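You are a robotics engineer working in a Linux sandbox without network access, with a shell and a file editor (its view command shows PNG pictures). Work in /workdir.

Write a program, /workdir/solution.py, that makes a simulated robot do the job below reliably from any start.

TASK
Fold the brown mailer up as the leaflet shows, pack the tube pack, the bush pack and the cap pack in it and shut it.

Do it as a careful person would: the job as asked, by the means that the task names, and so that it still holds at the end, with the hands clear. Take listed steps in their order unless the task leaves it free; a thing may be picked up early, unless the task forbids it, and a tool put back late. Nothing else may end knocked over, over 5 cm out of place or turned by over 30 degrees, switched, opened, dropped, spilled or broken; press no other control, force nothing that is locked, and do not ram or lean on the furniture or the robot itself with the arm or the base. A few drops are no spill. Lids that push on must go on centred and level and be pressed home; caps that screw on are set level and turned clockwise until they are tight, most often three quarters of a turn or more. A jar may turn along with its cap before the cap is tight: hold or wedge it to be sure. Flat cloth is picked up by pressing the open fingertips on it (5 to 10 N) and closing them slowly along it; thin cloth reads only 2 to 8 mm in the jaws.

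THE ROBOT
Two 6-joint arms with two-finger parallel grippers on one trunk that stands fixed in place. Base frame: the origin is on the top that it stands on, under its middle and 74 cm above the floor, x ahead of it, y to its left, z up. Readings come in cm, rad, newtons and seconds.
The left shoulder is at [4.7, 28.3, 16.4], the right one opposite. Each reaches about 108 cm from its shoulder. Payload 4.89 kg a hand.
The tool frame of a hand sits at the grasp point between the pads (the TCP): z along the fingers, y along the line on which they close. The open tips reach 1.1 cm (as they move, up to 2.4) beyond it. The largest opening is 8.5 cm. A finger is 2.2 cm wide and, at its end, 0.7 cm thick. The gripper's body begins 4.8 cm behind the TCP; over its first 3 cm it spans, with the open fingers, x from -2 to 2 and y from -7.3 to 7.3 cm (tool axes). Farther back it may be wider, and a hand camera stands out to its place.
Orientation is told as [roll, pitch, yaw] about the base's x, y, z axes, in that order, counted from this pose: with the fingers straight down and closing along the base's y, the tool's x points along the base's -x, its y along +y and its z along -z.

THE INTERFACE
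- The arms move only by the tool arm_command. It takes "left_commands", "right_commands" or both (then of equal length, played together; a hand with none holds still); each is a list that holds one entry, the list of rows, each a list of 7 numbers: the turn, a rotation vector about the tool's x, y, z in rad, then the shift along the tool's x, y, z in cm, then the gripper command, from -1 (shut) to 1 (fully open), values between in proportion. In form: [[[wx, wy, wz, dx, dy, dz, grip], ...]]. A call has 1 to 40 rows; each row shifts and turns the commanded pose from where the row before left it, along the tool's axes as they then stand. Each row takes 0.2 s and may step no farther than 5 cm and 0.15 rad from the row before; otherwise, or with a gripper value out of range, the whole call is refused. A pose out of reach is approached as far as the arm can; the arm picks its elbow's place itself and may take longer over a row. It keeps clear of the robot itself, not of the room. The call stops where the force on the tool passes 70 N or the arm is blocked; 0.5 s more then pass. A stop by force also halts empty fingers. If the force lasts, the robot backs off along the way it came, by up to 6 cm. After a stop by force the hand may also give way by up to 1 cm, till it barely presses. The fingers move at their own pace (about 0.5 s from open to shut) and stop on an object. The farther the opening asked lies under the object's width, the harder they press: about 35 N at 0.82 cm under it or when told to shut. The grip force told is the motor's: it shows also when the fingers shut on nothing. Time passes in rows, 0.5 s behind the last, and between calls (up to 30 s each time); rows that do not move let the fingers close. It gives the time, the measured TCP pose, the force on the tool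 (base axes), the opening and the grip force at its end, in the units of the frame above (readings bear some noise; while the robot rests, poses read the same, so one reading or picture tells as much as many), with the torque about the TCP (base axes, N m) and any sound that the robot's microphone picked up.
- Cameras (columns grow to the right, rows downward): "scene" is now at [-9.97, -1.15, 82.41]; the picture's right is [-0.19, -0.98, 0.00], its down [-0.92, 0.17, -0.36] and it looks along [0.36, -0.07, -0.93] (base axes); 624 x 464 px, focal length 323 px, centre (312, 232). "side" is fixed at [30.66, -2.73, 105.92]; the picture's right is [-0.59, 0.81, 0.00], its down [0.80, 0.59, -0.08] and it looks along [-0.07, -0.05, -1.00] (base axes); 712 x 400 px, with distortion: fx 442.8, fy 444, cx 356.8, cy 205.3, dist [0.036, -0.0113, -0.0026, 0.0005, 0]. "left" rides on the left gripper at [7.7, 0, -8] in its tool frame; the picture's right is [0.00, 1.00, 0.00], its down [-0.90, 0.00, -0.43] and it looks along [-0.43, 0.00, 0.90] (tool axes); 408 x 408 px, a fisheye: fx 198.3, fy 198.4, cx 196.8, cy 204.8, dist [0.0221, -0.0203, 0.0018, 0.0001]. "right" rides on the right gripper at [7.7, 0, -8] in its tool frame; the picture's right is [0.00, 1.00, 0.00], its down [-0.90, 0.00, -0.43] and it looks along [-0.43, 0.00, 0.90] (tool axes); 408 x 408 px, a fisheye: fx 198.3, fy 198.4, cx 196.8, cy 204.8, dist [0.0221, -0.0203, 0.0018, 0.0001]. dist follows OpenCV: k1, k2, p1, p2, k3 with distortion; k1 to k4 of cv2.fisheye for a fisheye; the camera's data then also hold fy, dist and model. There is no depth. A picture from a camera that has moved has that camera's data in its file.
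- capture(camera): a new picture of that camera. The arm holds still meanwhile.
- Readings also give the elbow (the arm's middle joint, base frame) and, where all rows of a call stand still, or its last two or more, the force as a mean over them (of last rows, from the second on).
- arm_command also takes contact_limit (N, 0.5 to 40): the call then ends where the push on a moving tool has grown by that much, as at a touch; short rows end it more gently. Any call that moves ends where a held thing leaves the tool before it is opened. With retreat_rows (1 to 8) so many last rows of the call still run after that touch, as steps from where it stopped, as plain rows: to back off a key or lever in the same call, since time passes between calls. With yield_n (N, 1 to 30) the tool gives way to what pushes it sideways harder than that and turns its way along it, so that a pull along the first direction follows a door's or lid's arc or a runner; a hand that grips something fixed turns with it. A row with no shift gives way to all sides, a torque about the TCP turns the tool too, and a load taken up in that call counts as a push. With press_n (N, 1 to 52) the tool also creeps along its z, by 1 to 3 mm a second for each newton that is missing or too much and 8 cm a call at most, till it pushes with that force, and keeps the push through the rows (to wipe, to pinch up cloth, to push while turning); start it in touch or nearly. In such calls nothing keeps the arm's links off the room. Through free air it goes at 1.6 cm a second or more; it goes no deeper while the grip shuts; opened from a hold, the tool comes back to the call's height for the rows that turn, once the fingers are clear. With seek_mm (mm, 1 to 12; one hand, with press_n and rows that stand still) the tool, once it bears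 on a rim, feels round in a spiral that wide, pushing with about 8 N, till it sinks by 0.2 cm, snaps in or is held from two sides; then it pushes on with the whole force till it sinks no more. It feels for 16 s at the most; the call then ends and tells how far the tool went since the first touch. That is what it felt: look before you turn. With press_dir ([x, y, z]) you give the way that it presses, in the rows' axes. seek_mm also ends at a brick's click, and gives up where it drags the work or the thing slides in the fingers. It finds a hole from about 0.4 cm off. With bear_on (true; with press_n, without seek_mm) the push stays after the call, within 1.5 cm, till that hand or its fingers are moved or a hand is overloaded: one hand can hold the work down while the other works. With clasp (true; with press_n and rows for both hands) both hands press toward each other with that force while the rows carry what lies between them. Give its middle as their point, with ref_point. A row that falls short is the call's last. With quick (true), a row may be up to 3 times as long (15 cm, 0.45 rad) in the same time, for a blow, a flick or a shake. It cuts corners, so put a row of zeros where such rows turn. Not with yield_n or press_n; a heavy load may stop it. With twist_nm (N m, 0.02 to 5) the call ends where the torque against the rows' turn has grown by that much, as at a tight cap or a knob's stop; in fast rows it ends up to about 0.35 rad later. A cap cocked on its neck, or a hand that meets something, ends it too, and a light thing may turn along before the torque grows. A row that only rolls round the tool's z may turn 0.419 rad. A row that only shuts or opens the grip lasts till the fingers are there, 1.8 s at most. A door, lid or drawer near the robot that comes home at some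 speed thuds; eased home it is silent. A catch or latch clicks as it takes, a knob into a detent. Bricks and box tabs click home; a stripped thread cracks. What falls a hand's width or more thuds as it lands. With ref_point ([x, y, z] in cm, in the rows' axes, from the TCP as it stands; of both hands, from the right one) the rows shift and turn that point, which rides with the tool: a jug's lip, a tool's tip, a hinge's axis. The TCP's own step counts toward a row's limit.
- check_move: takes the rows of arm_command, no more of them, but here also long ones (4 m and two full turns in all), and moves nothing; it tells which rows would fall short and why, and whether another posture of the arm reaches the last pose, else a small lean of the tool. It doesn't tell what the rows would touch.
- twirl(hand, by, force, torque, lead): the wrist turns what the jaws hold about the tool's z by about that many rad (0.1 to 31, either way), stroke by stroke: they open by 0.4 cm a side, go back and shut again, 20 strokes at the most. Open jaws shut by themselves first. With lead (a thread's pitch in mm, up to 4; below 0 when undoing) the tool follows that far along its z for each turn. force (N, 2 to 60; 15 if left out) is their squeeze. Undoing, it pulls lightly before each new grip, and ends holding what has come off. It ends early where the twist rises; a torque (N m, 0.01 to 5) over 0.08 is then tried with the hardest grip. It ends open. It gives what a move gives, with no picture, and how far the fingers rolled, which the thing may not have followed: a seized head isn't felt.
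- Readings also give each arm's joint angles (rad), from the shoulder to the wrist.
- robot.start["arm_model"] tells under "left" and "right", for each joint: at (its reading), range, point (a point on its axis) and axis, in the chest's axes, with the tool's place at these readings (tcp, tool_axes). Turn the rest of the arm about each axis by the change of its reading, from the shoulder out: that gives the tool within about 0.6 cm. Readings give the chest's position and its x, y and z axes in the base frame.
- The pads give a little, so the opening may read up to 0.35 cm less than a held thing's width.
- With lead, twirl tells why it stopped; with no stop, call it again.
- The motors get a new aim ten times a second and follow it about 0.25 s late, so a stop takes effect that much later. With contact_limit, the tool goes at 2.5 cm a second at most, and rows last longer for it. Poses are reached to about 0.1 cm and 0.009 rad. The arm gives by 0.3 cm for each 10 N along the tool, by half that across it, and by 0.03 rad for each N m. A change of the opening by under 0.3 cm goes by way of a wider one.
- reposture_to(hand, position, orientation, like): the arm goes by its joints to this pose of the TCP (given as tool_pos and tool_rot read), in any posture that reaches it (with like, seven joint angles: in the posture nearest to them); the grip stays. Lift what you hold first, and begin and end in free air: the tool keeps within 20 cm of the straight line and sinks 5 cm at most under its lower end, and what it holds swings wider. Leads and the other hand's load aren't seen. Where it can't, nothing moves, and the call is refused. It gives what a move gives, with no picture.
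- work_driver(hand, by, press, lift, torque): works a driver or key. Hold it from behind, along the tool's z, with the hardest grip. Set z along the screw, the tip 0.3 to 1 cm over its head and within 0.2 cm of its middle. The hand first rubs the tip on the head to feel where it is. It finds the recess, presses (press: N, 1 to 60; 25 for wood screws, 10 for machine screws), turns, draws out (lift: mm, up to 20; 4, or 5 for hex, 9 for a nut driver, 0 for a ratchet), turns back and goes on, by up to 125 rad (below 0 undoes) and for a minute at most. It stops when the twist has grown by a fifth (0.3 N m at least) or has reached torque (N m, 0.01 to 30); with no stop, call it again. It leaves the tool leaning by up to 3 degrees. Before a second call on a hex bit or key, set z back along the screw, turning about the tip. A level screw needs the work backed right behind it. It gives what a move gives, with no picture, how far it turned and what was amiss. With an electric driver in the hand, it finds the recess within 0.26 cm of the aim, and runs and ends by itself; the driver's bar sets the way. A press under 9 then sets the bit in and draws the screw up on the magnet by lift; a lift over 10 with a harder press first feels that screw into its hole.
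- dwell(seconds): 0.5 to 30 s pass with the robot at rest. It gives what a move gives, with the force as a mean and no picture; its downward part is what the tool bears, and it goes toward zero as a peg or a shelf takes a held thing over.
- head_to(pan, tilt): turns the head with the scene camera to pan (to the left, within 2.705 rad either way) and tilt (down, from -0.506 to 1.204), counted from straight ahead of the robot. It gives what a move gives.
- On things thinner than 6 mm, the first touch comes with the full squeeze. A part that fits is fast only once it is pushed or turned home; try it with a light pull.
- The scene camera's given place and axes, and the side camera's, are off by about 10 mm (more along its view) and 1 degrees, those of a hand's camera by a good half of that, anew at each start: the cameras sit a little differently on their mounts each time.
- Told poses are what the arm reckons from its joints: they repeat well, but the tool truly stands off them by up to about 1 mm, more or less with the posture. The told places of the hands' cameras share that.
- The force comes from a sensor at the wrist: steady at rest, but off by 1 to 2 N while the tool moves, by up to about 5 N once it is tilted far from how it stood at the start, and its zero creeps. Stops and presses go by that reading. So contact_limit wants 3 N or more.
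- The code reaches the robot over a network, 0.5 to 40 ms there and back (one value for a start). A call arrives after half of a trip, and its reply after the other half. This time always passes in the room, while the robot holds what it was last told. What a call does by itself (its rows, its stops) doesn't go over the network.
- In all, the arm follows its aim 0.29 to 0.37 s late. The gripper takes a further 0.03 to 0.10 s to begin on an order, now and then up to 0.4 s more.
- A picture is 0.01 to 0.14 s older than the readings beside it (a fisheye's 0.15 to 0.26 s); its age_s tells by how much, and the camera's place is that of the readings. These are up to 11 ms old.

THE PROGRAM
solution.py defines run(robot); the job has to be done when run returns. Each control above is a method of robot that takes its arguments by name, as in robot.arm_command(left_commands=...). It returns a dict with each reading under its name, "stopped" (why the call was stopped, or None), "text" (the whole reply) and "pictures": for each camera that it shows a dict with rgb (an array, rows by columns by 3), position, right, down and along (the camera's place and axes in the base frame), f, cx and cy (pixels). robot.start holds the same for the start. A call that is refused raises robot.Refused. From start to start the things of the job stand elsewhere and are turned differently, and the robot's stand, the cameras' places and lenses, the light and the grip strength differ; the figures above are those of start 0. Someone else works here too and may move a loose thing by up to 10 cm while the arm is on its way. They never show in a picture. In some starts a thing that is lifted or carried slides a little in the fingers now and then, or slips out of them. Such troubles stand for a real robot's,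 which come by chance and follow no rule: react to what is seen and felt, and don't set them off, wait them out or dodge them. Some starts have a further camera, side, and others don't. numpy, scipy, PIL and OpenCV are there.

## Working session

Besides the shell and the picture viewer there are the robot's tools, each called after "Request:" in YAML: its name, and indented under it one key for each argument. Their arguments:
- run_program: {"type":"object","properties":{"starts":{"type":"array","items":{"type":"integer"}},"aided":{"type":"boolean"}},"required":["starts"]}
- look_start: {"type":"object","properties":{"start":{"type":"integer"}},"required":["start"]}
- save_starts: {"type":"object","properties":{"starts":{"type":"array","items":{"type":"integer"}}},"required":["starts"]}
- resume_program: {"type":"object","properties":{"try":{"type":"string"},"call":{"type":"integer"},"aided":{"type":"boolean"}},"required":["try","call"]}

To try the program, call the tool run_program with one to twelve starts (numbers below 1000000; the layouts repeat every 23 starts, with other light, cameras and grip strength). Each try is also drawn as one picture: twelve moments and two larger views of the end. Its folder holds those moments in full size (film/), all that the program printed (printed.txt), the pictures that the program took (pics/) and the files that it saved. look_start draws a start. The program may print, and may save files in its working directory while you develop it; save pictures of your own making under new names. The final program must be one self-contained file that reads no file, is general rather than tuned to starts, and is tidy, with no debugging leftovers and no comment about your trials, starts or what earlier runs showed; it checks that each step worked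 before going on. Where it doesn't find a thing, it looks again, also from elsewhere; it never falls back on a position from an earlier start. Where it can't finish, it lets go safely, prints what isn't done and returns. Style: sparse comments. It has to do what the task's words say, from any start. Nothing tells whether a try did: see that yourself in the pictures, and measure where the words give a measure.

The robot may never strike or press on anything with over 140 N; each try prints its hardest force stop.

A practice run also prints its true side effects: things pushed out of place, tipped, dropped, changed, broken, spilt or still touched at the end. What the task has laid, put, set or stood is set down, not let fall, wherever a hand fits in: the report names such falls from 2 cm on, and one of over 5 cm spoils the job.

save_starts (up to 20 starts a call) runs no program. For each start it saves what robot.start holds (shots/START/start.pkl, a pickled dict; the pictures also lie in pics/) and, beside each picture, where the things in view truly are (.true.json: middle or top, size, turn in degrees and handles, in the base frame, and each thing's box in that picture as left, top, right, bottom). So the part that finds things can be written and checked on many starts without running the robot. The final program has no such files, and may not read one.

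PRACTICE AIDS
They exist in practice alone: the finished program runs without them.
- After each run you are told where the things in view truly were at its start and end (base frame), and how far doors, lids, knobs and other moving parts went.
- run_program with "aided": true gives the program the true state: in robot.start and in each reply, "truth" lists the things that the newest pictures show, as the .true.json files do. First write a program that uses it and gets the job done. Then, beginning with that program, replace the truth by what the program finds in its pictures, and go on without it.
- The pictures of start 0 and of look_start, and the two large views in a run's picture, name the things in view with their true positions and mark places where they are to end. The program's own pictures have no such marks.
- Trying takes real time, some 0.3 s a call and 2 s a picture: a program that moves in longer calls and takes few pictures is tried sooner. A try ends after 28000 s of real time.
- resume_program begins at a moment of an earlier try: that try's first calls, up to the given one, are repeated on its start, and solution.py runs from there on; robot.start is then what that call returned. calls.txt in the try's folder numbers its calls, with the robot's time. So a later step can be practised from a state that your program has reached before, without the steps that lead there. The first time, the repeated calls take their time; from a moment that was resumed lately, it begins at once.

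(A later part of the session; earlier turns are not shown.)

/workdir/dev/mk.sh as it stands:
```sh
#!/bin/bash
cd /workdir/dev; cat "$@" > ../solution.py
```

View /workdir/pics/ends.png

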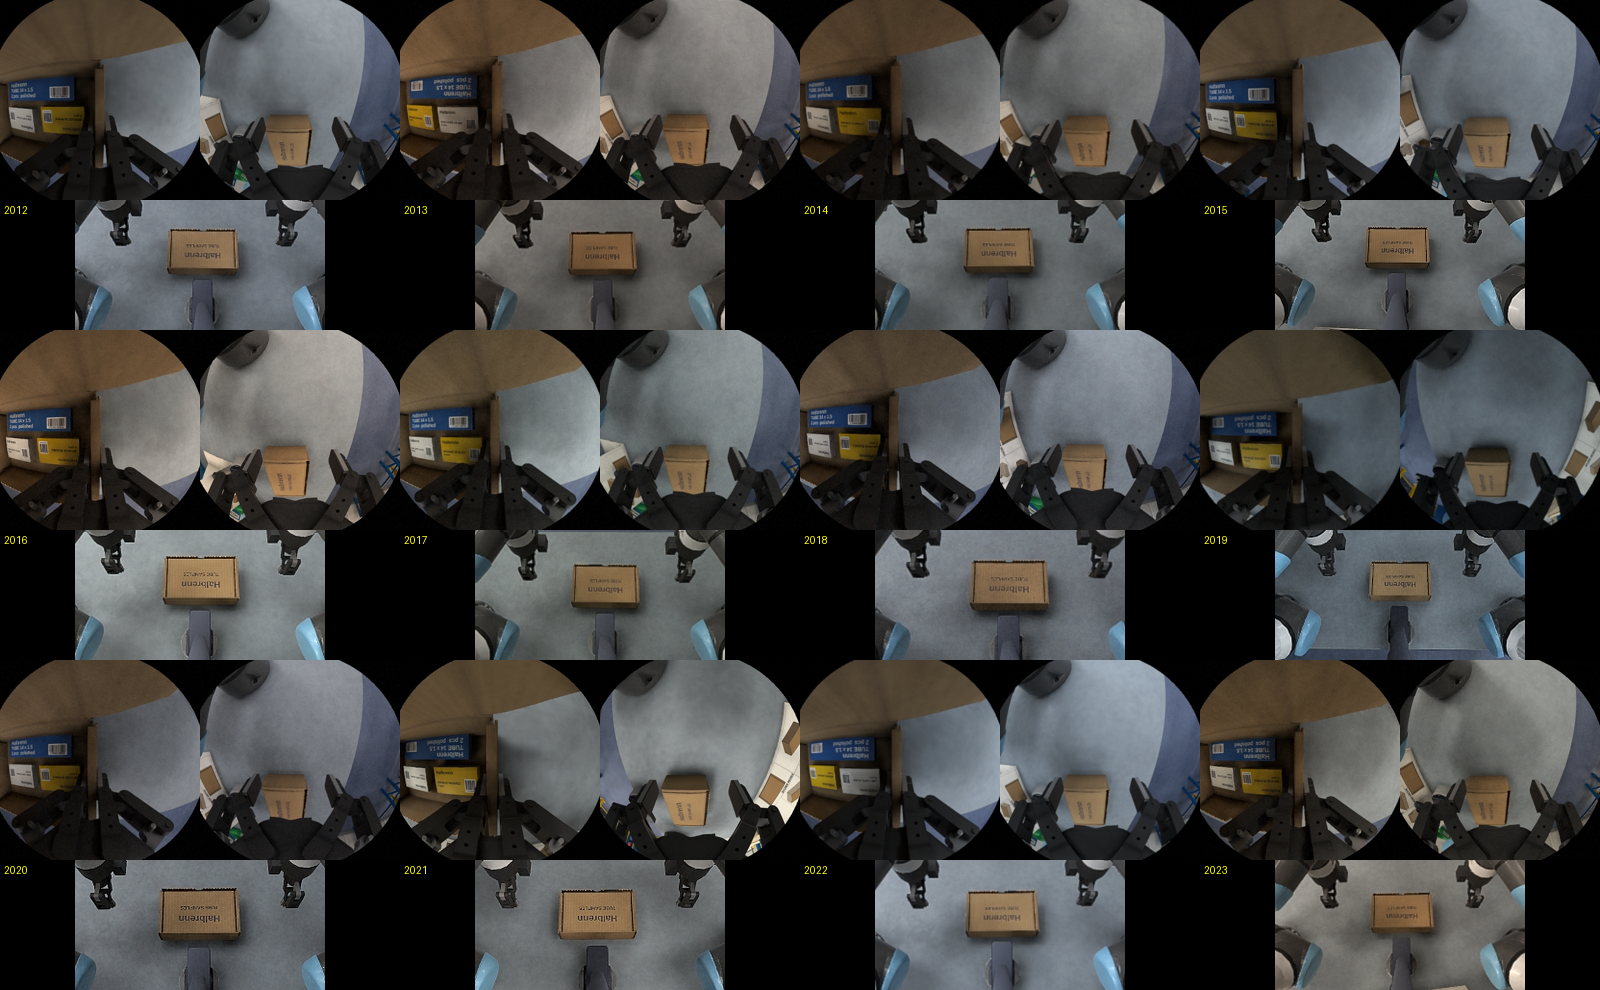

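```bash
cd /workdir && cat src/job.py | sed -n 1,420p
```

```text
# ---------------------------------------------------------------- the job

WORK, MIDWAY, NEAR = 29.5, 23, 17.5
PARKS = np.array([(38, 30, 30), (58, 30, 40), (50, 54, 36), (34, 78, 36), (8, 86, 36)], float)
GATES = np.array([(33, 24), (38, 38), (20, 21)], float)
SLOTS = {'tube': (0, -0.3), 'bush': (4.3, -1.1), 'cap': (4.3, -1.1)}


def hand(m):
    """Side m = 1 of the mailer belongs to the left hand, m = -1 to the right."""
    return 'left' if m > 0 else 'right'


def land(pose):
    """The last of the way down to the hard table top, slowly."""
    return [shifted(pose, d * UP) for d in (0.3, 0.22, 0.15, 0.1, 0.05, 0)]


def placed(state):
    return state['x'], state['y'], state['yaw']


def slid(pack, az, d):
    return {**pack, 'x': pack['x'] + d * cs(az)[0], 'y': pack['y'] + d * cs(az)[1]}


def elbow_room(x, y, *_):
    """Distance from the robot's feet."""
    return min(np.hypot(x - 6, abs(y) - 42), np.hypot(x, y))


Touch = namedtuple('Touch', 'az spot on_top aside lean cam')
Grip = namedtuple('Grip', 'cost cam tilt along width fits_box')


def grips(name):
    """Ways to hold a pack: the side that the camera is over, the wrist's tilt away from it, the place along the pack."""
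    length, width, _ = PACKS[name]
    kinds = [(0, 0, width), (180, 0, width)]
    if length > 7.5:
        kinds += [(cam, along, width) for cam in (0, 180) for along in (-4, 4)]
    else:
        kinds += [(90, 0, length), (270, 0, length)]
    return sorted(Grip(0.01 * abs(tilt) + 0.2 * (i > 1), cam, tilt, along, held, abs(tilt) < 20 and held == width)
                  for tilt in (0, 15, -15, 30, -30, 45) for i, (cam, along, held) in enumerate(kinds))


def outline(name, pack):
    shape = box(*PACKS[name])
    return shape.place(pack, shape.rim, shape.owner)


def park_pose(h, i=0):
    return PARKS[i] * (1, SIDE[h], 1), DOWN, 1


def way_out(h, pose, around):
    """From a pose to the nearest park, straight up or else by a gate: the room left, that park and the way."""
    options, (x, y, z) = [], pose[0]
    for gate in ((x, y), *GATES * (1, np.sign(y))):
        i = int(np.linalg.norm(PARKS[:, :2] * (1, SIDE[h]) - gate, axis=1).argmin())
        way = [pose, (A(*gate, z), *pose[1:]), (A(*gate, max(z, 30)), *pose[1:]), park_pose(h, i)]
        options.append((min(path_margin(h, way, around, -3), 1.5), i, way))
        if options[-1][0] >= min(1.5, margin(h, pose, around) - 0.1):
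            break
    return max(options, key=lambda o: o[0])


class Folder:
    """The folding moves. Poses are given in the mailer's frame, mirrored for m = -1."""

    def __init__(self, robot):
        self.robot, self.bot = robot, Bot(robot)
        self.eyes = Eyes(robot, self.bot)
        self.state, self.holds, self.clicks = {}, {}, {1: 0, -1: 0}
        self.retry, self.looked, self.home = 0, None, False

    def at(self, u, v, z, cam, az=0, lean=0, pitch=0, gap=0, m=1, where=None):
        """Fingertips at a point, the hand's camera towards cam, its wrist leaning towards az and pitched to the front."""
        if m < 0:
            u, cam, az = -u, 180 - cam, 180 - az
        x, y, yaw = where or placed(self.state)
        M, (c, s) = rot(UP, yaw), cs(az)
        R = M @ rot((-s, c, 0), lean) @ rot(X, pitch) @ rot(UP, cam + 180) @ DOWN
        return by_tips(A(x, y, 0) + M @ A(u, v, z), R, gap)

    def angle(self, crease):
        return self.state.get(crease, 0)

    def swung(self, pose, v, z, angle):
        """A pose turned forward about a line along the mailer."""
        x, y, yaw = placed(self.state)
        M = rot(UP, yaw)
        pivot, Q = A(x, y, 0) + M @ A(0, v, z), rot(M @ X, angle)
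        return pivot + Q @ (pose[0] - pivot), Q @ pose[1], pose[2]

    def look(self, *unsure, least=0):
        """Bring the mailer's state up to date, unless it is hidden or has moved under least; gives how far it has moved."""
        if self.looked is self.bot.last and not unsure:
            return 0
        self.views, before = self.eyes.views(), A(*placed(self.state))
        match, state = track_mailer(self.views, self.state, unsure)
        if not unsure and overlap(self.views, self.state)[1] < (400 if match < 0.7 else 150):
            return 0
        if match < 0.55:
            raise Stuck('the mailer is not seen as expected')
        moved = np.abs(wrap(A(*placed(state)) - before) * (1, 1, 0.3)).max()
        if moved < least:
            return 0
        self.state, self.looked = state, self.bot.last
        return moved

    def approach(self, plan, z):
        """Take the hands to the poses that plan() gives, again if the mailer is no longer where it was."""
        for _ in range(3):
            self.bot.move({h: self.bot.over(h, pose, z) for h, pose in plan().items()})
            moved = self.look()
            if moved < 1:
                return
            if moved > 2.5:
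                break
        raise Stuck('the mailer has moved')

    def raised(self):
        """Balls on the parts of the mailer that stand up from the table."""
        P = MAILER.place(self.state, MAILER.fill[:, :3], MAILER.fill[:, 3].astype(int)) if self.state else []
        return [(p, p, 0.9) for p in P if p[2] > 2]

    def park(self, left=0, right=0):
        """Hands go from park to park in the order of the list. One that is at the mailer leaves it straight up."""
        ways, cmd, raised = {}, self.bot.cmd, self.raised()
        for h, i in (('left', left), ('right', right)):
            apart = raised and gaps(hand_capsules(*cmd[h]), raised).min() > 4
            _, j, way = way_out(h, cmd[h], keep_off(other(h), cmd[other(h)]) + (raised if apart else []))
            ways[h] = way[1:] + [park_pose(h, k) for k in range(i, j, 1 if j > i else -1)][::-1]
        self.bot.move(ways)

    def free(self, *hands):
        for h in hands:
            if h in self.holds:
                self.holds.pop(h)()

    def withdraw(self, h):
        """Open the jaws a little and draw them back, as far as the arm has room for it."""
        p, R, _ = self.bot.pose(h)
        poses = [(p - back * R[:, 2], R, jaws(self.bot.opening(h) + 2.2)) for back in (8, 6, 4, 2, 0)]
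        least = min(-0.3, margin(h, poses[-1]))
        self.bot.go(h, [poses[-1]] * 2 + [next(pose for pose in poses if margin(h, pose) >= least)], step=3)

    def off_centre(self):
        x, y, yaw = placed(self.state)
        return not -1.2 < x - WORK < 2.8 or abs(y) > 2 or abs(wrap(yaw - 90)) > 7

    # ---- lifting a flat panel by its edge

    def edge(self, hinge, out, r, m=1):
        """Poses of a finger's flat side on a panel's edge, by the panel's angle and the push in cm."""
        def pose(a, push, z=0.0):
            c, s = cs(a)
            u, v = A(*hinge) + A(*cs(out)) * (r * c + 1.1 - push + 0.2 * s)
            return self.at(u, v, z + (r - 0.008 * a) * s, out, m=m)
        return pose

    def lift(self, h, edge, stiff=True):
        bot, force = self.bot, 14 + 3 * self.retry
        bot.go(h, [edge(0, 2.2, 1)])
        bot.go(h, [edge(0, 2.2, 0.05)] * 2, step=0.3)
        z = self.ground = bot.pose(h)[0][2] - tip_len(-1) - 0.34
        push, outward = force / 30, unit(edge(0, 0)[0] - edge(0, 1)[0])
        bot.go(h, [edge(0, 2.2, 0.7), edge(0, -0.8, 0.7)])
        bot.go(h, land(edge(0, -0.8, z)) + [edge(0, push, z)] * 2, step=0.12)
        for _ in range(4 if stiff else 0):
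            felt = bot.force(h) @ outward
            if felt > 0.8 * force:
                break
            push += (force - felt) / 30 if felt > 3 else 0.45
            bot.go(h, [edge(0, push, z)] * 2, step=0.12)
        bot.go(h, [edge(a, push + 0.002 * a, z) for a in (*np.arange(1.5, 16, 2), *range(18, 89, 5))])
        if bot.force(h)[2] > 10:  # The edge has slipped under the fingertips.
            bot.go(h, [shifted(bot.cmd[h], UP * (bot.force(h)[2] / 30 + 0.2))] * 2, step=0.3)

    def raise_flat(self, choices):
        """Pin the blank with one hand and lift a panel with the other. A choice is (crease, edge, pin point, pin camera)."""
        bot, plan = self.bot, {}

        def option(w, choice, lean):
            crease, edge, point, cam = choice
            pin = lambda z: self.at(*point, z, cam, *lean)
            room = [margin(w, edge(*x), capsules(other(w), pin(0))) for x in ((0, -1), (88, 0))] + [margin(other(w), pin(0))]
            return min(*room, 4) + 0.1 * np.minimum(room, 4).sum(), w, crease, edge, pin

        def hover():
            leans = [(0, 0)] + [(az, 12) for az in (20, 160, 90, 270)]
            _, *plan['best'] = max((option(*o) for o in product(SIDE, choices, leans)), key=lambda o: o[0])
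            w, _, edge, pin = plan['best']
            return {other(w): pin(2), w: edge(0, 2.2, 2)}

        self.approach(hover, 14)
        w, crease, edge, pin = plan['best']
        bot.go(other(w), [pin(1), pin(-1), pin(-1)], step=0.3)
        self.lift(w, edge)
        bot.move({w: [edge(88, -3), edge(88, -7.5), edge(88, -7.5, 6)], other(w): [pin(-1), pin(-1), pin(12)]}, step=3)
        self.state[crease] = 42

    # ---- moving the mailer by a raised panel

    def handle(self, hinge, out, cam):
        """Poses of the jaws round an upright panel, by the distance beyond its crease and the TCP's height."""
        def pose(d=0, z=3.6, gap=0, where=None):
            return self.at(*(A(*hinge) + d * A(*cs(out))), z - tip_len(jaws(gap)), cam, gap=gap, where=where)
        return pose

    def grab(self, h, G, idle=0):
        bot = self.bot
        self.approach(lambda: {h: G(2.4, 9.5, 8.5), other(h): park_pose(other(h), idle)}, max(13, self.summit()[2] + 4))
        bot.go(h, [G(2.4, 3.2, 8.5)], step=3)
        bot.go(h, [G(2.1, 3.2, 5.5), G(1.1, 3.3, 3), G(0, 3.5), G(0, 3.5), G()], step=0.6)
        self.check_pinch(h)

    def check_pinch(self, h):
        if self.bot.opening(h) < 0.12:
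            raise Stuck('the jaws hold no card')

    def drag(self, h, G, *places):
        self.bot.go(h, [G(where=where) for where in places], step=1.5, turn=0.06)
        self.state.update(zip(('x', 'y', 'yaw'), places[-1]))
        self.check_pinch(h)

    def drop_handle(self, h, G):
        self.bot.go(h, [G(1.6, 3.4, 5.5), G(2.4, 3.2, 8.5), G(2.4, 3.2, 8.5), G(2.4, 10, 8.5)], step=2)

    def summit(self):
        """The mailer's highest point, in its own frame."""
        P = MAILER.place({**self.state, 'x': 0, 'y': 0, 'yaw': 0}, MAILER.rim, MAILER.owner)
        return P[P[:, 2].argmax()]

    def front_handle(self, m):
        return self.handle((5 * m, -5.9), 270, 90 - 90 * m)

    def front_side(self):
        """The side whose hand takes the front wall most easily."""
        return max((1, -1), key=lambda m: margin(hand(m), self.front_handle(m)(2.4, 3.2, 8.5)))

    def square_way(self, x):
        now = placed(self.state)
        return (max(now[0], min(x, 32)), *now[1:]), (x, 0, 90)

    def centre(self):
        if not self.off_centre():
            return
        if self.clicks[1]:
            return self.square_up(WORK)
        m = self.front_side()
        G = self.front_handle(m)
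        self.free(*SIDE)
        self.grab(hand(m), G)
        self.drag(hand(m), G, *self.square_way(WORK + (1.3 if self.angle('front') < 70 else 0)))
        self.drop_handle(hand(m), G)
        self.look()

    # ---- turning a blank that lies with its lid away from the robot

    def turn_way(self, m):
        """Places of the blank while side flap m goes round by the front."""
        yaw = self.state['yaw']
        sweep = (90 - yaw) % 360 - (360 if m < 0 else 0)
        turns = np.linspace((yaw, 4 * m), (yaw + sweep, 0), 18)
        return [(17 + 8.7 * cs(a)[1], aside - 8.7 * cs(a)[0], a) for a, aside in turns]

    def raise_handle(self):
        def reach(m):
            return max(min(margin(h, self.at(u, 0, 0, 0, m=m)) for u in (17.5, 25)) for h in SIDE)

        m = max((1, -1), key=reach)
        self.raise_flat([(('inner', m), self.edge((16.83, v), 0, 6.87, m), (m * u, v), cam)
                         for v, u, cam in product((0, -1.3, 1.3), (8, 4, 0, -4), (0, 90, 180, 270))])

    def turn_round(self):
        m = max((1, -1), key=lambda m: self.angle(('inner', m)))
        way, options = self.turn_way(m), []
        for h, cam in product(SIDE, (90, 270)):
            G = self.handle((17.51 * m, 0), 90 - 90 * m, cam)
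            poses = [G(2.4, 3.2, 8.5)] + [G(where=where) for where in way]
            options.append((path_margin(h, poses, keep_off(other(h), park_pose(other(h), 1))), h, G))
        _, h, G = max(options, key=lambda o: o[0])
        self.grab(h, G, 1)
        self.drag(h, G, *self.turn_way(m))
        self.drop_handle(h, G)
        self.look()
        press = lambda u, z: self.at(u, 0, z, 90, m=m)
        self.bot.go(h, [press(19.5, 9), press(19.5, 4), press(22, 1.5), press(22.5, 0.2), press(22.5, 0.2)], step=1)
        self.bot.wait(6)
        self.bot.go(h, [press(22.5, 10)])
        self.state['inner', m] = 10
        self.park()

    # ---- front and back walls

    def raise_front(self):
        self.raise_flat([('front', self.edge((u, -5.9), 270, 6.5), (u, v), cam)
                         for u, v, cam in product((-6, -3.5, 3.5, 6), (2, 4.3), (0, 180))])

    def raise_back(self):
        """Crease the back wall by pinning it down and swinging the base over it."""
        m = self.front_side()
        bot, w, h, G = self.bot, hand(m), hand(-m), self.front_handle(m)
        self.grab(w, G)
        self.drag(w, G, *self.square_way(36.5))
        pin = lambda z, v=11.3: self.at(5, v, z, 90, 80, 32, m=-m)
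        bot.go(h, bot.over(h, pin(1.2), 14 + self.angle('back') / 3))
        bot.go(h, [pin(-0.1)] * 2, step=0.3)

        def swing(a):
            lean, (c, s) = np.interp(a, [70, 140], [0, 30]), cs(a)
            return self.at(5, 5.9 - 11.8 * c + 1.15 * cs(lean)[1], 0.15 + 11.8 * s + 1.15 * cs(lean)[0], 0, 90, lean, m=m)

        bot.go(w, [swing(a) for a in range(0, 121, 5)])
        bot.go(h, [pin(2, 13), self.at(13, 19, 5, 90, 80, 25, m=-m), self.at(15, 19, 18, 90, m=-m),
                   self.at(26, 4, 24, 90, m=-m)], step=3)
        bot.go(w, [swing(a) for a in range(125, 141, 5)])
        bot.wait(5)
        bot.go(w, [swing(a) for a in range(140, -1, -5)])
        self.state['back'] = 66
        self.drag(w, G, (WORK + 1.3, 0, 90))
        self.drop_handle(w, G)
        self.state.update(x=WORK, front=46)

    def pin_flap(self, m):
        """Pin the flat side flap m with two fingertips; the other hand waits over the other side."""
        bot, h, pin = self.bot, hand(m), lambda z, gap=6.8: self.at(16.3, 1.3 * (m > 0), z, 270, gap=gap, m=m)
        self.free(other(h))
        self.centre()
        if h not in self.holds:
            self.approach(lambda: {h: pin(2), other(h): self.at(17, -4, 12, 0, m=-m)}, 16)
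            bot.go(h, [pin(1), pin(-0.9), pin(-0.9)], step=0.3)
            self.holds[h] = lambda: bot.go(h, [pin(0.3), pin(0.8, 7.4), pin(12, 7.4)], step=3)
            self.look()
        if bot.force(h)[2] < 20:
            bot.go(h, [shifted(bot.cmd[h], UP * (bot.force(h)[2] - 33) / 30)] * 2, step=0.3)

    def set_front(self):
        """Fold the front wall well past upright, so that it springs back to upright."""
        bot, w = self.bot, 'right'
        self.pin_flap(1)

        def push(a):
            c, s = cs(a)
            if a < 90:
                return self.at(-3, -6.6 - 6.4 * c - 0.15 * s, max(0.5, 6.5 * s - 1.8), 180)
            return self.at(-3, -6.4 - 5 * c - 0.15 * s, 0.15 + 5 * s - 0.15 * c, 180)

        bot.go(w, bot.over(w, push(15), 11))
        bot.go(w, [push(a) for a in (*range(40, 151, 10), 154, 154)])
        bot.wait(5)
        bot.go(w, [push(a) for a in (*range(144, 59, -12), 60)] + [shifted(push(60), 6 * UP), self.at(-17, -4, 12, 180)])
        self.state.update({'front': 85, ('front ear', 1): -10, ('front ear', -1): -10})

    # ---- ears and side walls

    def back_ear(self, m):
        bot, w = self.bot, hand(m)
        self.pin_flap(-m)

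        def push(a):
            (c, s), gap = cs(a), np.interp(a, [0, 90, 130], [8.5, 4.5, 2.5])
            v = 6.05 - 4.2 * s + np.interp(a, [60, 110], [0, 0.4]) - gap / 2
            return self.at(11.3 + 4.2 * c + 0.15 * s, v, np.interp(a, [30, 90], [1.4, 2.3]), 0,
                           np.interp(a, [80, 130], [0, -50]), 12, gap=gap, m=m)

        behind = lambda u, v, z: self.at(u, v - 4.25, z, 0, 0, 12, gap=8.5, m=m)
        bot.go(w, bot.over(w, behind(17.5, 7, 9), 12) + [behind(16.5, 9.3, 4), behind(15.3, 9.3, 1.5)], step=4)
        bot.go(w, [push(a) for a in (*range(0, 91, 15), 100, 115, 130, 130)], step=1.5)
        bot.wait(3)
        away = [self.at(16, v, z, 0, gap=4, m=m) for v, z in ((-0.5, 3), (-1.5, 10))]
        bot.go(w, [push(a) for a in range(115, 59, -18)] + away, step=2)
        self.state.update({'back': 61, ('back ear', m): 73})

    def front_ear(self, m):
        bot, w = self.bot, hand(m)
        self.pin_flap(-m)

        def twist(a, gap=0.5, z=2.8, dv=0):
            c, s = cs(a)
            return self.at(10 + 4.2 * c, -5.9 + 4.2 * s + dv, z, a, gap=gap, m=m)

        first = int(max(0, self.angle(('front ear', m))))
        bot.go(w, bot.over(w, twist(first, 5, 8.5, -1), 9) + [twist(first, 5, dv=-1), twist(first, 2.5, dv=-0.5)], step=4)
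        bot.go(w, [twist(first)] + [twist(a) for a in (*range(first, 150, 8), 152)])
        bot.wait(4)
        bot.go(w, [twist(a) for a in range(144, 87, -8)] + [twist(88, 2), twist(88, 2), twist(88, 2, 9),
                                                           self.at(19, -2, 12, 0, m=m)])
        self.state['front ear', m] = 86

    def steady(self, m):
        """Hold the mailer by its other side while side m is creased."""
        if m > 0:
            self.pin_flap(-1)
        else:
            self.square_up(WORK)

    def crease_inner(self, m):
        self.steady(m)
        bot, w, edge = self.bot, hand(m), self.edge((16.83, -1.5), 0, 6.87, m)
        bot.go(w, bot.over(w, edge(0, 2.2, 6), 11))
        self.lift(w, edge, self.angle(('inner', m)) < 5)

        def push(a):
            c, s = cs(a)
            return self.at(18.2 + 4.8 * c + 0.15 * s, -1.7, 0.15 + 4.8 * s - 0.15 * c, 0, m=m)

        bot.go(w, [self.at(19.5, -1.6, 6, 0, m=m)] + [push(a) for a in (*range(90, 146, 11), 150, 150)], step=2)
        bot.go(w, [self.at(u, -1.7, z, 0, m=m) for u, z in ((16, 5), (19, 5), (23.2, 4.5))], step=2)
        self.state['inner', m] = 73

    def crease_outer(self, m):
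        self.steady(m)
        bot, w, edge, z = self.bot, hand(m), self.edge((10.33, -1), 0, 7.33, m), self.ground
        push, beside = 0.35 + 0.2 * self.retry, self.at(23.2, -1, 1, 0, m=m)
```

```bash
cd /workdir && cat src/core.py; cat dev/rp.py; cat src/mk.sh; ls src
```

```text
"""Fold a FEFCO 0427 mailer, pack three small packs in it and shut it. Lengths in cm, angles in degrees."""
import re
from collections import namedtuple
from itertools import product

import cv2
import numpy as np
from scipy.spatial import cKDTree
from scipy.spatial.transform import Rotation as Rot


class Stuck(Exception):
    """A step could not be done."""


def A(*v):
    return np.array(v, float)


def unit(v):
    return np.asarray(v, float) / np.linalg.norm(v)


def cs(deg):
    return np.cos(np.radians(deg)), np.sin(np.radians(deg))


def rot(axis, deg):
    x, y, z = unit(axis)
    K = np.array([[0, -z, y], [z, 0, -x], [-y, x, 0]])
    c, s = cs(deg)
    return np.eye(3) + s * K + (1 - c) * K @ K


def wrap(deg, period=360):
    return (deg + period / 2) % period - period / 2


X, UP = A(1, 0, 0), A(0, 0, 1)
DOWN = np.diag([-1.0, 1.0, -1.0])
SIDE = {'left': 1, 'right': -1}


def other(h):
    return 'left' if h == 'right' else 'right'


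def jaws(cm):
    return float(np.clip(cm / 4.25 - 1, -1, 1))


def tip_len(grip):
    return float(np.interp(grip, [-1, -0.5, 0, 0.5, 1], [2.4, 2.33, 2.1, 1.7, 1.1]))


def by_tips(p, R, gap):
    """A pose is (TCP, axes, grip); this one is given by its fingertips."""
    return p - R[:, 2] * tip_len(jaws(gap)), R, jaws(gap)


def shifted(pose, d):
    return pose[0] + d, pose[1], pose[2]


# ---------------------------------------------------------------- arms

LIMITS = np.array([[-2.967, 2.967], [-1.658, 1.955], [0.3, 2.862], [-1.152, 4.765], [-2.967, 2.967], [-3.054, 3.054]])
POST = [(A(0, 0, 0), A(0, 0, 5), 4.5), (A(-7, 0, 10), A(5, 0, 10), 3), (A(-1, 0, 10), A(-14, 0, 75), 2.5)]
FEET = [(A(6, y, 0), A(6, y, 8), 8.2) for y in (-42, 42)]
BEHIND = [(A(x, -55, 26.5), A(x, 55, 26.5), -1) for x in (-20, -28)]


def posture(h, p, R):
    """Joint angles (elbow up) and link capsules for a tool pose, or None."""
    mirror = A(1, -SIDE[h], 1)
    z, x = R[:, 2] * mirror, R[:, 0] * mirror
    w, base = p * mirror - 24.22 * z, A(6, -42, 16.4)
    d = w - base
    r2 = d[0] ** 2 + d[1] ** 2 - 13.4 ** 2
    if r2 < 1:
        return None
    q1 = np.arctan2(d[1], d[0]) - np.arctan2(13.4, np.sqrt(r2))
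    f, n = A(np.cos(q1), np.sin(q1), 0), A(-np.sin(q1), np.cos(q1), 0)
    q5 = np.arccos(np.clip(z @ n, -1, 1))
    k = np.cross(z, n) / max(np.sin(q5), 1e-6)
    c = w - 10 * k
    a, b = (c - base) @ f, c[2] - base[2]
    cq = (a * a + b * b - 42.5 ** 2 - 39.2 ** 2) / (2 * 42.5 * 39.2)
    if abs(cq) > 1:
        return None
    q3 = np.arccos(cq)
    q2 = np.arctan2(a, b) - np.arctan2(39.2 * np.sin(q3), 42.5 + 39.2 * cq)
    q4 = (q2 + q3 + np.arctan2(k[2], k @ f) - 1.8 + np.pi) % (2 * np.pi) + 1.8 - np.pi
    q6 = np.arctan2(np.cross(-k, x) @ z, -k @ x)
    e = base + 42.5 * (np.sin(q2) * f + np.cos(q2) * UP)
    links = [(base - 10 * UP, base + 2 * UP, 6), (base + 3.8 * n, base + 15.8 * n, 6), (base + 13.8 * n, e + 13.8 * n, 5),
             (e + 2.7 * n, e + 14.7 * n, 5.5), (e + 0.7 * n, c - 12.7 * n, 3.8), (c - 14.7 * n, c - 0.7 * n, 4),
             (c - k, c + 11 * k, 4), (w - 2 * z, w + 12 * z, 4)]
    return A(q1, q2, q3, q4, q5, q6), [(u * mirror, v * mirror, r) for u, v, r in links]


def hand_capsules(p, R, grip):
    g = (grip + 1) * 2.125
    parts = [((0, -1.5, -12), (0, -1.5, -8), 3), ((0, 1.5, -12), (0, 1.5, -8), 3), ((7.7, 0, -10), (4, 0, -13), 2.2)]
    for s in (-1, 1):
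        parts += [((0, s * 4.3, -8), (0, s * (g + 1.8), -3), 1.8),
                  ((0, s * (g + 0.3), -2), (0, s * (g + 0.3), 1.2 - 0.3 * g), 1.1)]
    return [(p + R @ A(*a), p + R @ A(*b), r) for a, b, r in parts]


def capsules(h, pose):
    arm = posture(h, *pose[:2])
    return (arm[1] if arm else []) + hand_capsules(*pose)


def keep_off(h, pose):
    """An arm's capsules, grown by the room that the robot keeps between its arms."""
    return [(a, b, r + 2.7) for a, b, r in capsules(h, pose)]


def gaps(U, V):
    """Clearances between two lists of capsules."""
    a, b, r = (np.array(x)[:, None] for x in zip(*U))
    c, d, q = (np.array(x)[None] for x in zip(*V))
    u, v, w = b - a, d - c, a - c
    uu, vv, uv = (u * u).sum(-1) + 1e-9, (v * v).sum(-1) + 1e-9, (u * v).sum(-1)
    uw, vw = (u * w).sum(-1), (v * w).sum(-1)
    s = np.clip((uv * vw - vv * uw) / (uu * vv - uv * uv + 1e-9), 0, 1)
    t = np.clip((uv * s + vw) / vv, 0, 1)
    s = np.clip((uv * t - uw) / uu, 0, 1)
    return np.linalg.norm(w + s[..., None] * u - t[..., None] * v, axis=-1) - r - q


def beyond(x, y, z):
    """Distance to the space at the far side of the table in which a leaflet may lean."""
    return max(0.89 * (46 - 0.27 * min(max(abs(y) - 8, 0), 20) - x) + 0.46 * z, z - 26.5)


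def margin(h, pose, around=()):
    """Room left (cm) to the joint limits, the robot, the table, a leaflet before or behind, and further capsules."""
    arm = posture(h, *pose[:2])
    if arm is None:
        return -50.0
    q, c = arm[0], arm[1] + hand_capsules(*pose)
    own = gaps(c[5:], c[:5])
    far = min(beyond(*p) - r for a, b, r in c[4:] for p in (a, b))
    fingers = [(p, p, 3) for p in pose[0] + A((0, -5.3, -1.2), (0, 5.3, -1.2)) @ pose[1].T] + c[12::2]
    return min(20 * np.minimum(q - LIMITS[:, 0], LIMITS[:, 1] - q).min() - 0.6, 20 * (min(q[4], np.pi - q[4]) - 0.3),
               own[:3, :3].min() - 4.3, own[3:, :3].min() - 3.7, own[3:, 4].min() - 3, max(far, 0.15 * far),
               gaps(c, POST + BEHIND + list(around)).min() - 1, gaps(fingers, FEET).min(),
               min(min(a[2], b[2]) - r for a, b, r in c[4:11]) - 0.5)


class Leg:
    """Straight piece of a tool path; it rolls the way round that keeps the last joint in its range."""

    def __init__(self, h, a, b):
        self.a, self.b = a, b
        Q = a[1].T @ b[1]
        n = np.cross(UP, Q[:, 2])
        self.swing = n / (np.linalg.norm(n) + 1e-12) * np.arccos(np.clip(Q[2, 2], -1, 1))
        Q = Rot.from_rotvec(-self.swing).as_matrix() @ Q
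        self.roll = np.arctan2(Q[1, 0], Q[0, 0])
        if abs(self.roll) > 0.3:
            arms = [posture(h, *self.at(f)[:2]) for f in np.linspace(0, 1, 7)]
            if all(arms) and np.abs(np.diff([q[5] for q, _ in arms])).max() > 3:
                self.roll -= np.copysign(2 * np.pi, self.roll)

    def at(self, f):
        R = Rot.from_rotvec(self.swing * f) * Rot.from_rotvec(UP * self.roll * f)
        return self.a[0] + (self.b[0] - self.a[0]) * f, self.a[1] @ R.as_matrix(), float(self.b[2])

    def rows(self, step, turn):
        need = max(np.linalg.norm(self.b[0] - self.a[0]) / step, np.hypot(np.linalg.norm(self.swing), self.roll) / turn)
        return max(1, int(np.ceil(need - 1e-6)))


def path_margin(h, way, around=(), enough=-49):
    least, rolls = 50, []
    for a, b in zip(way, way[1:]):
        leg = Leg(h, a, b)
        for f in np.linspace(0, 1, leg.rows(4, 0.35) + 1)[1:]:
            pose = leg.at(f)
            least = min(least, margin(h, pose, around))
            if least < enough:
                return least
            rolls.append(posture(h, *pose[:2])[0][5])
            if np.ptp(rolls[-2:]) > 3:
                return -50
    return least


def commands(path):
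    """The first 40 rows along each hand's poses."""
    def row(a, b):
        return [*map(float, Rot.from_matrix(a[1].T @ b[1]).as_rotvec()), *map(float, a[1].T @ (b[0] - a[0])), b[2]]

    return {h + '_commands': [list(map(row, P, P[1:41]))] for h, P in path.items()}


class Bot:
    """Moves the hands along lists of poses and keeps track of what they were told."""

    def __init__(self, robot):
        self.robot, self.last, self.heard = robot, robot.start, ''
        self.cmd = {h: self.pose(h) for h in SIDE}

    def pose(self, h):
        R = Rot.from_euler('xyz', self.last[h + '_tool_rot']).as_matrix() @ DOWN
        return A(*self.last[h + '_tool_pos']), R, jaws(self.opening(h))

    def opening(self, h):
        return self.last[h + '_opening']

    def force(self, h):
        return A(*self.last[h + '_ft_force'])

    def wait(self, seconds):
        self.last = self.robot.dwell(seconds=seconds)
        self.heard += ''.join(re.findall(r'heard:.*', self.last['text']))

    def over(self, h, pose, z):
        """Way to a pose that crosses over at height z or above."""
        now = self.cmd[h]
        return [shifted(now, UP * max(0, z - now[0][2])), shifted(pose, UP * max(0, z - pose[0][2])), pose]

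    def go(self, h, way, **kw):
        self.move({h: way}, **kw)

    def trace(self, ways, step, turn):
        path = {h: [self.cmd[h]] for h in ways}
        for i in range(max(map(len, ways.values()))):
            legs = {h: Leg(h, path[h][-1], way[min(i, len(way) - 1)]) for h, way in ways.items()}
            n = max(leg.rows(step, turn) for leg in legs.values())
            for h, leg in legs.items():
                path[h] += [leg.at(j / n) for j in range(1, n + 1)]
        return path

    def reaches(self, h, way):
        return 'fall short' not in self.robot.check_move(**commands(self.trace({h: way}, 15, 0.7)))['text']

    def move(self, ways, step=5.0, turn=0.145, **kw):
        path = self.trace(ways, step, turn)
        poses = zip(*(path.get(h, [self.cmd[h]] * len(next(iter(path.values())))) for h in SIDE))
        apart = [gaps(*map(capsules, SIDE, pair)).min() for pair in poses]
        if min(apart) < min(0, apart[0] - 0.3):
            raise Stuck('the arms would meet')
        self.play(path, **kw)
        for h in SIDE:
            p, R, _ = self.pose(h)
            off, load = np.linalg.norm(p - self.cmd[h][0]), max(0, np.linalg.norm(self.force(h)) - 2.5)
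            if off > min(2.2, 0.22 + load / 8) or not load and Rot.from_matrix(R.T @ self.cmd[h][1]).magnitude() > 0.02:
                self.cmd[h] = p, R, self.cmd[h][2]
            if off > 2.2 and h in ways:
                raise Stuck('the %s hand fell short of its aim' % h)

    def play(self, path, **kw):
        while (n := min(40, len(next(iter(path.values()))) - 1)) > 0:
            self.last = self.robot.arm_command(**commands(path), **kw)
            self.heard += ''.join(re.findall(r'heard:.*', self.last['text']))
            why = self.last['stopped']
            if not why:
                self.cmd.update({h: P[n] for h, P in path.items()})
                path = {h: P[n:] for h, P in path.items()}
                continue
            n = min(n, int((re.findall(r'row (\d+)', why) or [n])[0]))
            overload = 'passed its limit' in why
            for h in SIDE if overload else path:
                self.cmd[h] = *self.pose(h)[:2], (path[h][n] if h in path else self.cmd[h])[2]
            if 'held thing' not in why:
                if overload or 'contact_limit' not in kw:
                    raise Stuck('a hand was blocked')
                return
            path = {h: [Leg(h, self.cmd[h], P[n]).at(f / 4) for f in range(4)] + P[n:] for h, P in path.items()}
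exec(open('/workdir/dev/vt.py').read())
from PIL import Image
def shots(run):
    out=[]
    for f in sorted(glob.glob(f'/workdir/runs/{run}/pics/*_scene.png'))[1:]:
        n=int(f.split('/')[-1][:3]); pics={}; poses={}
        for k,c in enumerate(('scene','left','right')):
            b=f'/workdir/runs/{run}/pics/{n+k:03d}_{c}'
            p=json.load(open(b+'.json')); p['rgb']=np.array(Image.open(b+'.png').convert('RGB')); pics[c]=p
            if k:
                C=np.array([[0,1,0],[-0.9011,0,-0.4336],[-0.4336,0,0.9011]]); R=np.array([p[a] for a in ('right','down','along')]).T@C
                poses[c]=(A(*p['position'])-R@A(7.7,0,-8),R,-1)
        out.append(dict(n=n,pics=pics,poses=poses))
    return out
def mk(d,mounts,greys):
    V=[View(c,d['pics'][c],mounts[c],parts(d)) for c in mounts]
    for v in V:
        if v.name not in greys: greys[v.name]=v.grey()
        v.classify(v.grey(greys[v.name]))
    return V
def calib(S):
    mounts={c:np.zeros(6) for c in ('scene','left','right')}; greys={}
    V=mk(S[0],mounts,greys)+mk(S[1],mounts,greys)
    q,s=calibrate(V,mounts)
    return mounts,greys,q,s
#!/bin/bash
cd /workdir/src; cat core.py see.py view.py job.py "$@" > ../solution.py
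brief.sh
core.py
core_073.py.bak
core_080.py.bak
core_090.py.bak
core_092.py.bak
dev.py
fake.py
fk.sh
job.py
job_053.py.bak
job_055.py.bak
job_060.py.bak
job_065.py.bak
job_068.py.bak
job_073.py.bak
job_080.py.bak
job_090.py.bak
job_092.py.bak
last.sh
mk.sh
res.sh
see.py
see_090.py.bak
see_092.py.bak
sum.sh
view.py
view_053.py.bak
view_065.py.bak
view_073.py.bak
view_090.py.bak
view_092.py.bak
x1.py
x10.py
x11.py
x12.py
x2.py
x3.py
x4.py
x5.py
x6.py
x7.py
x8.py
x9.py
```

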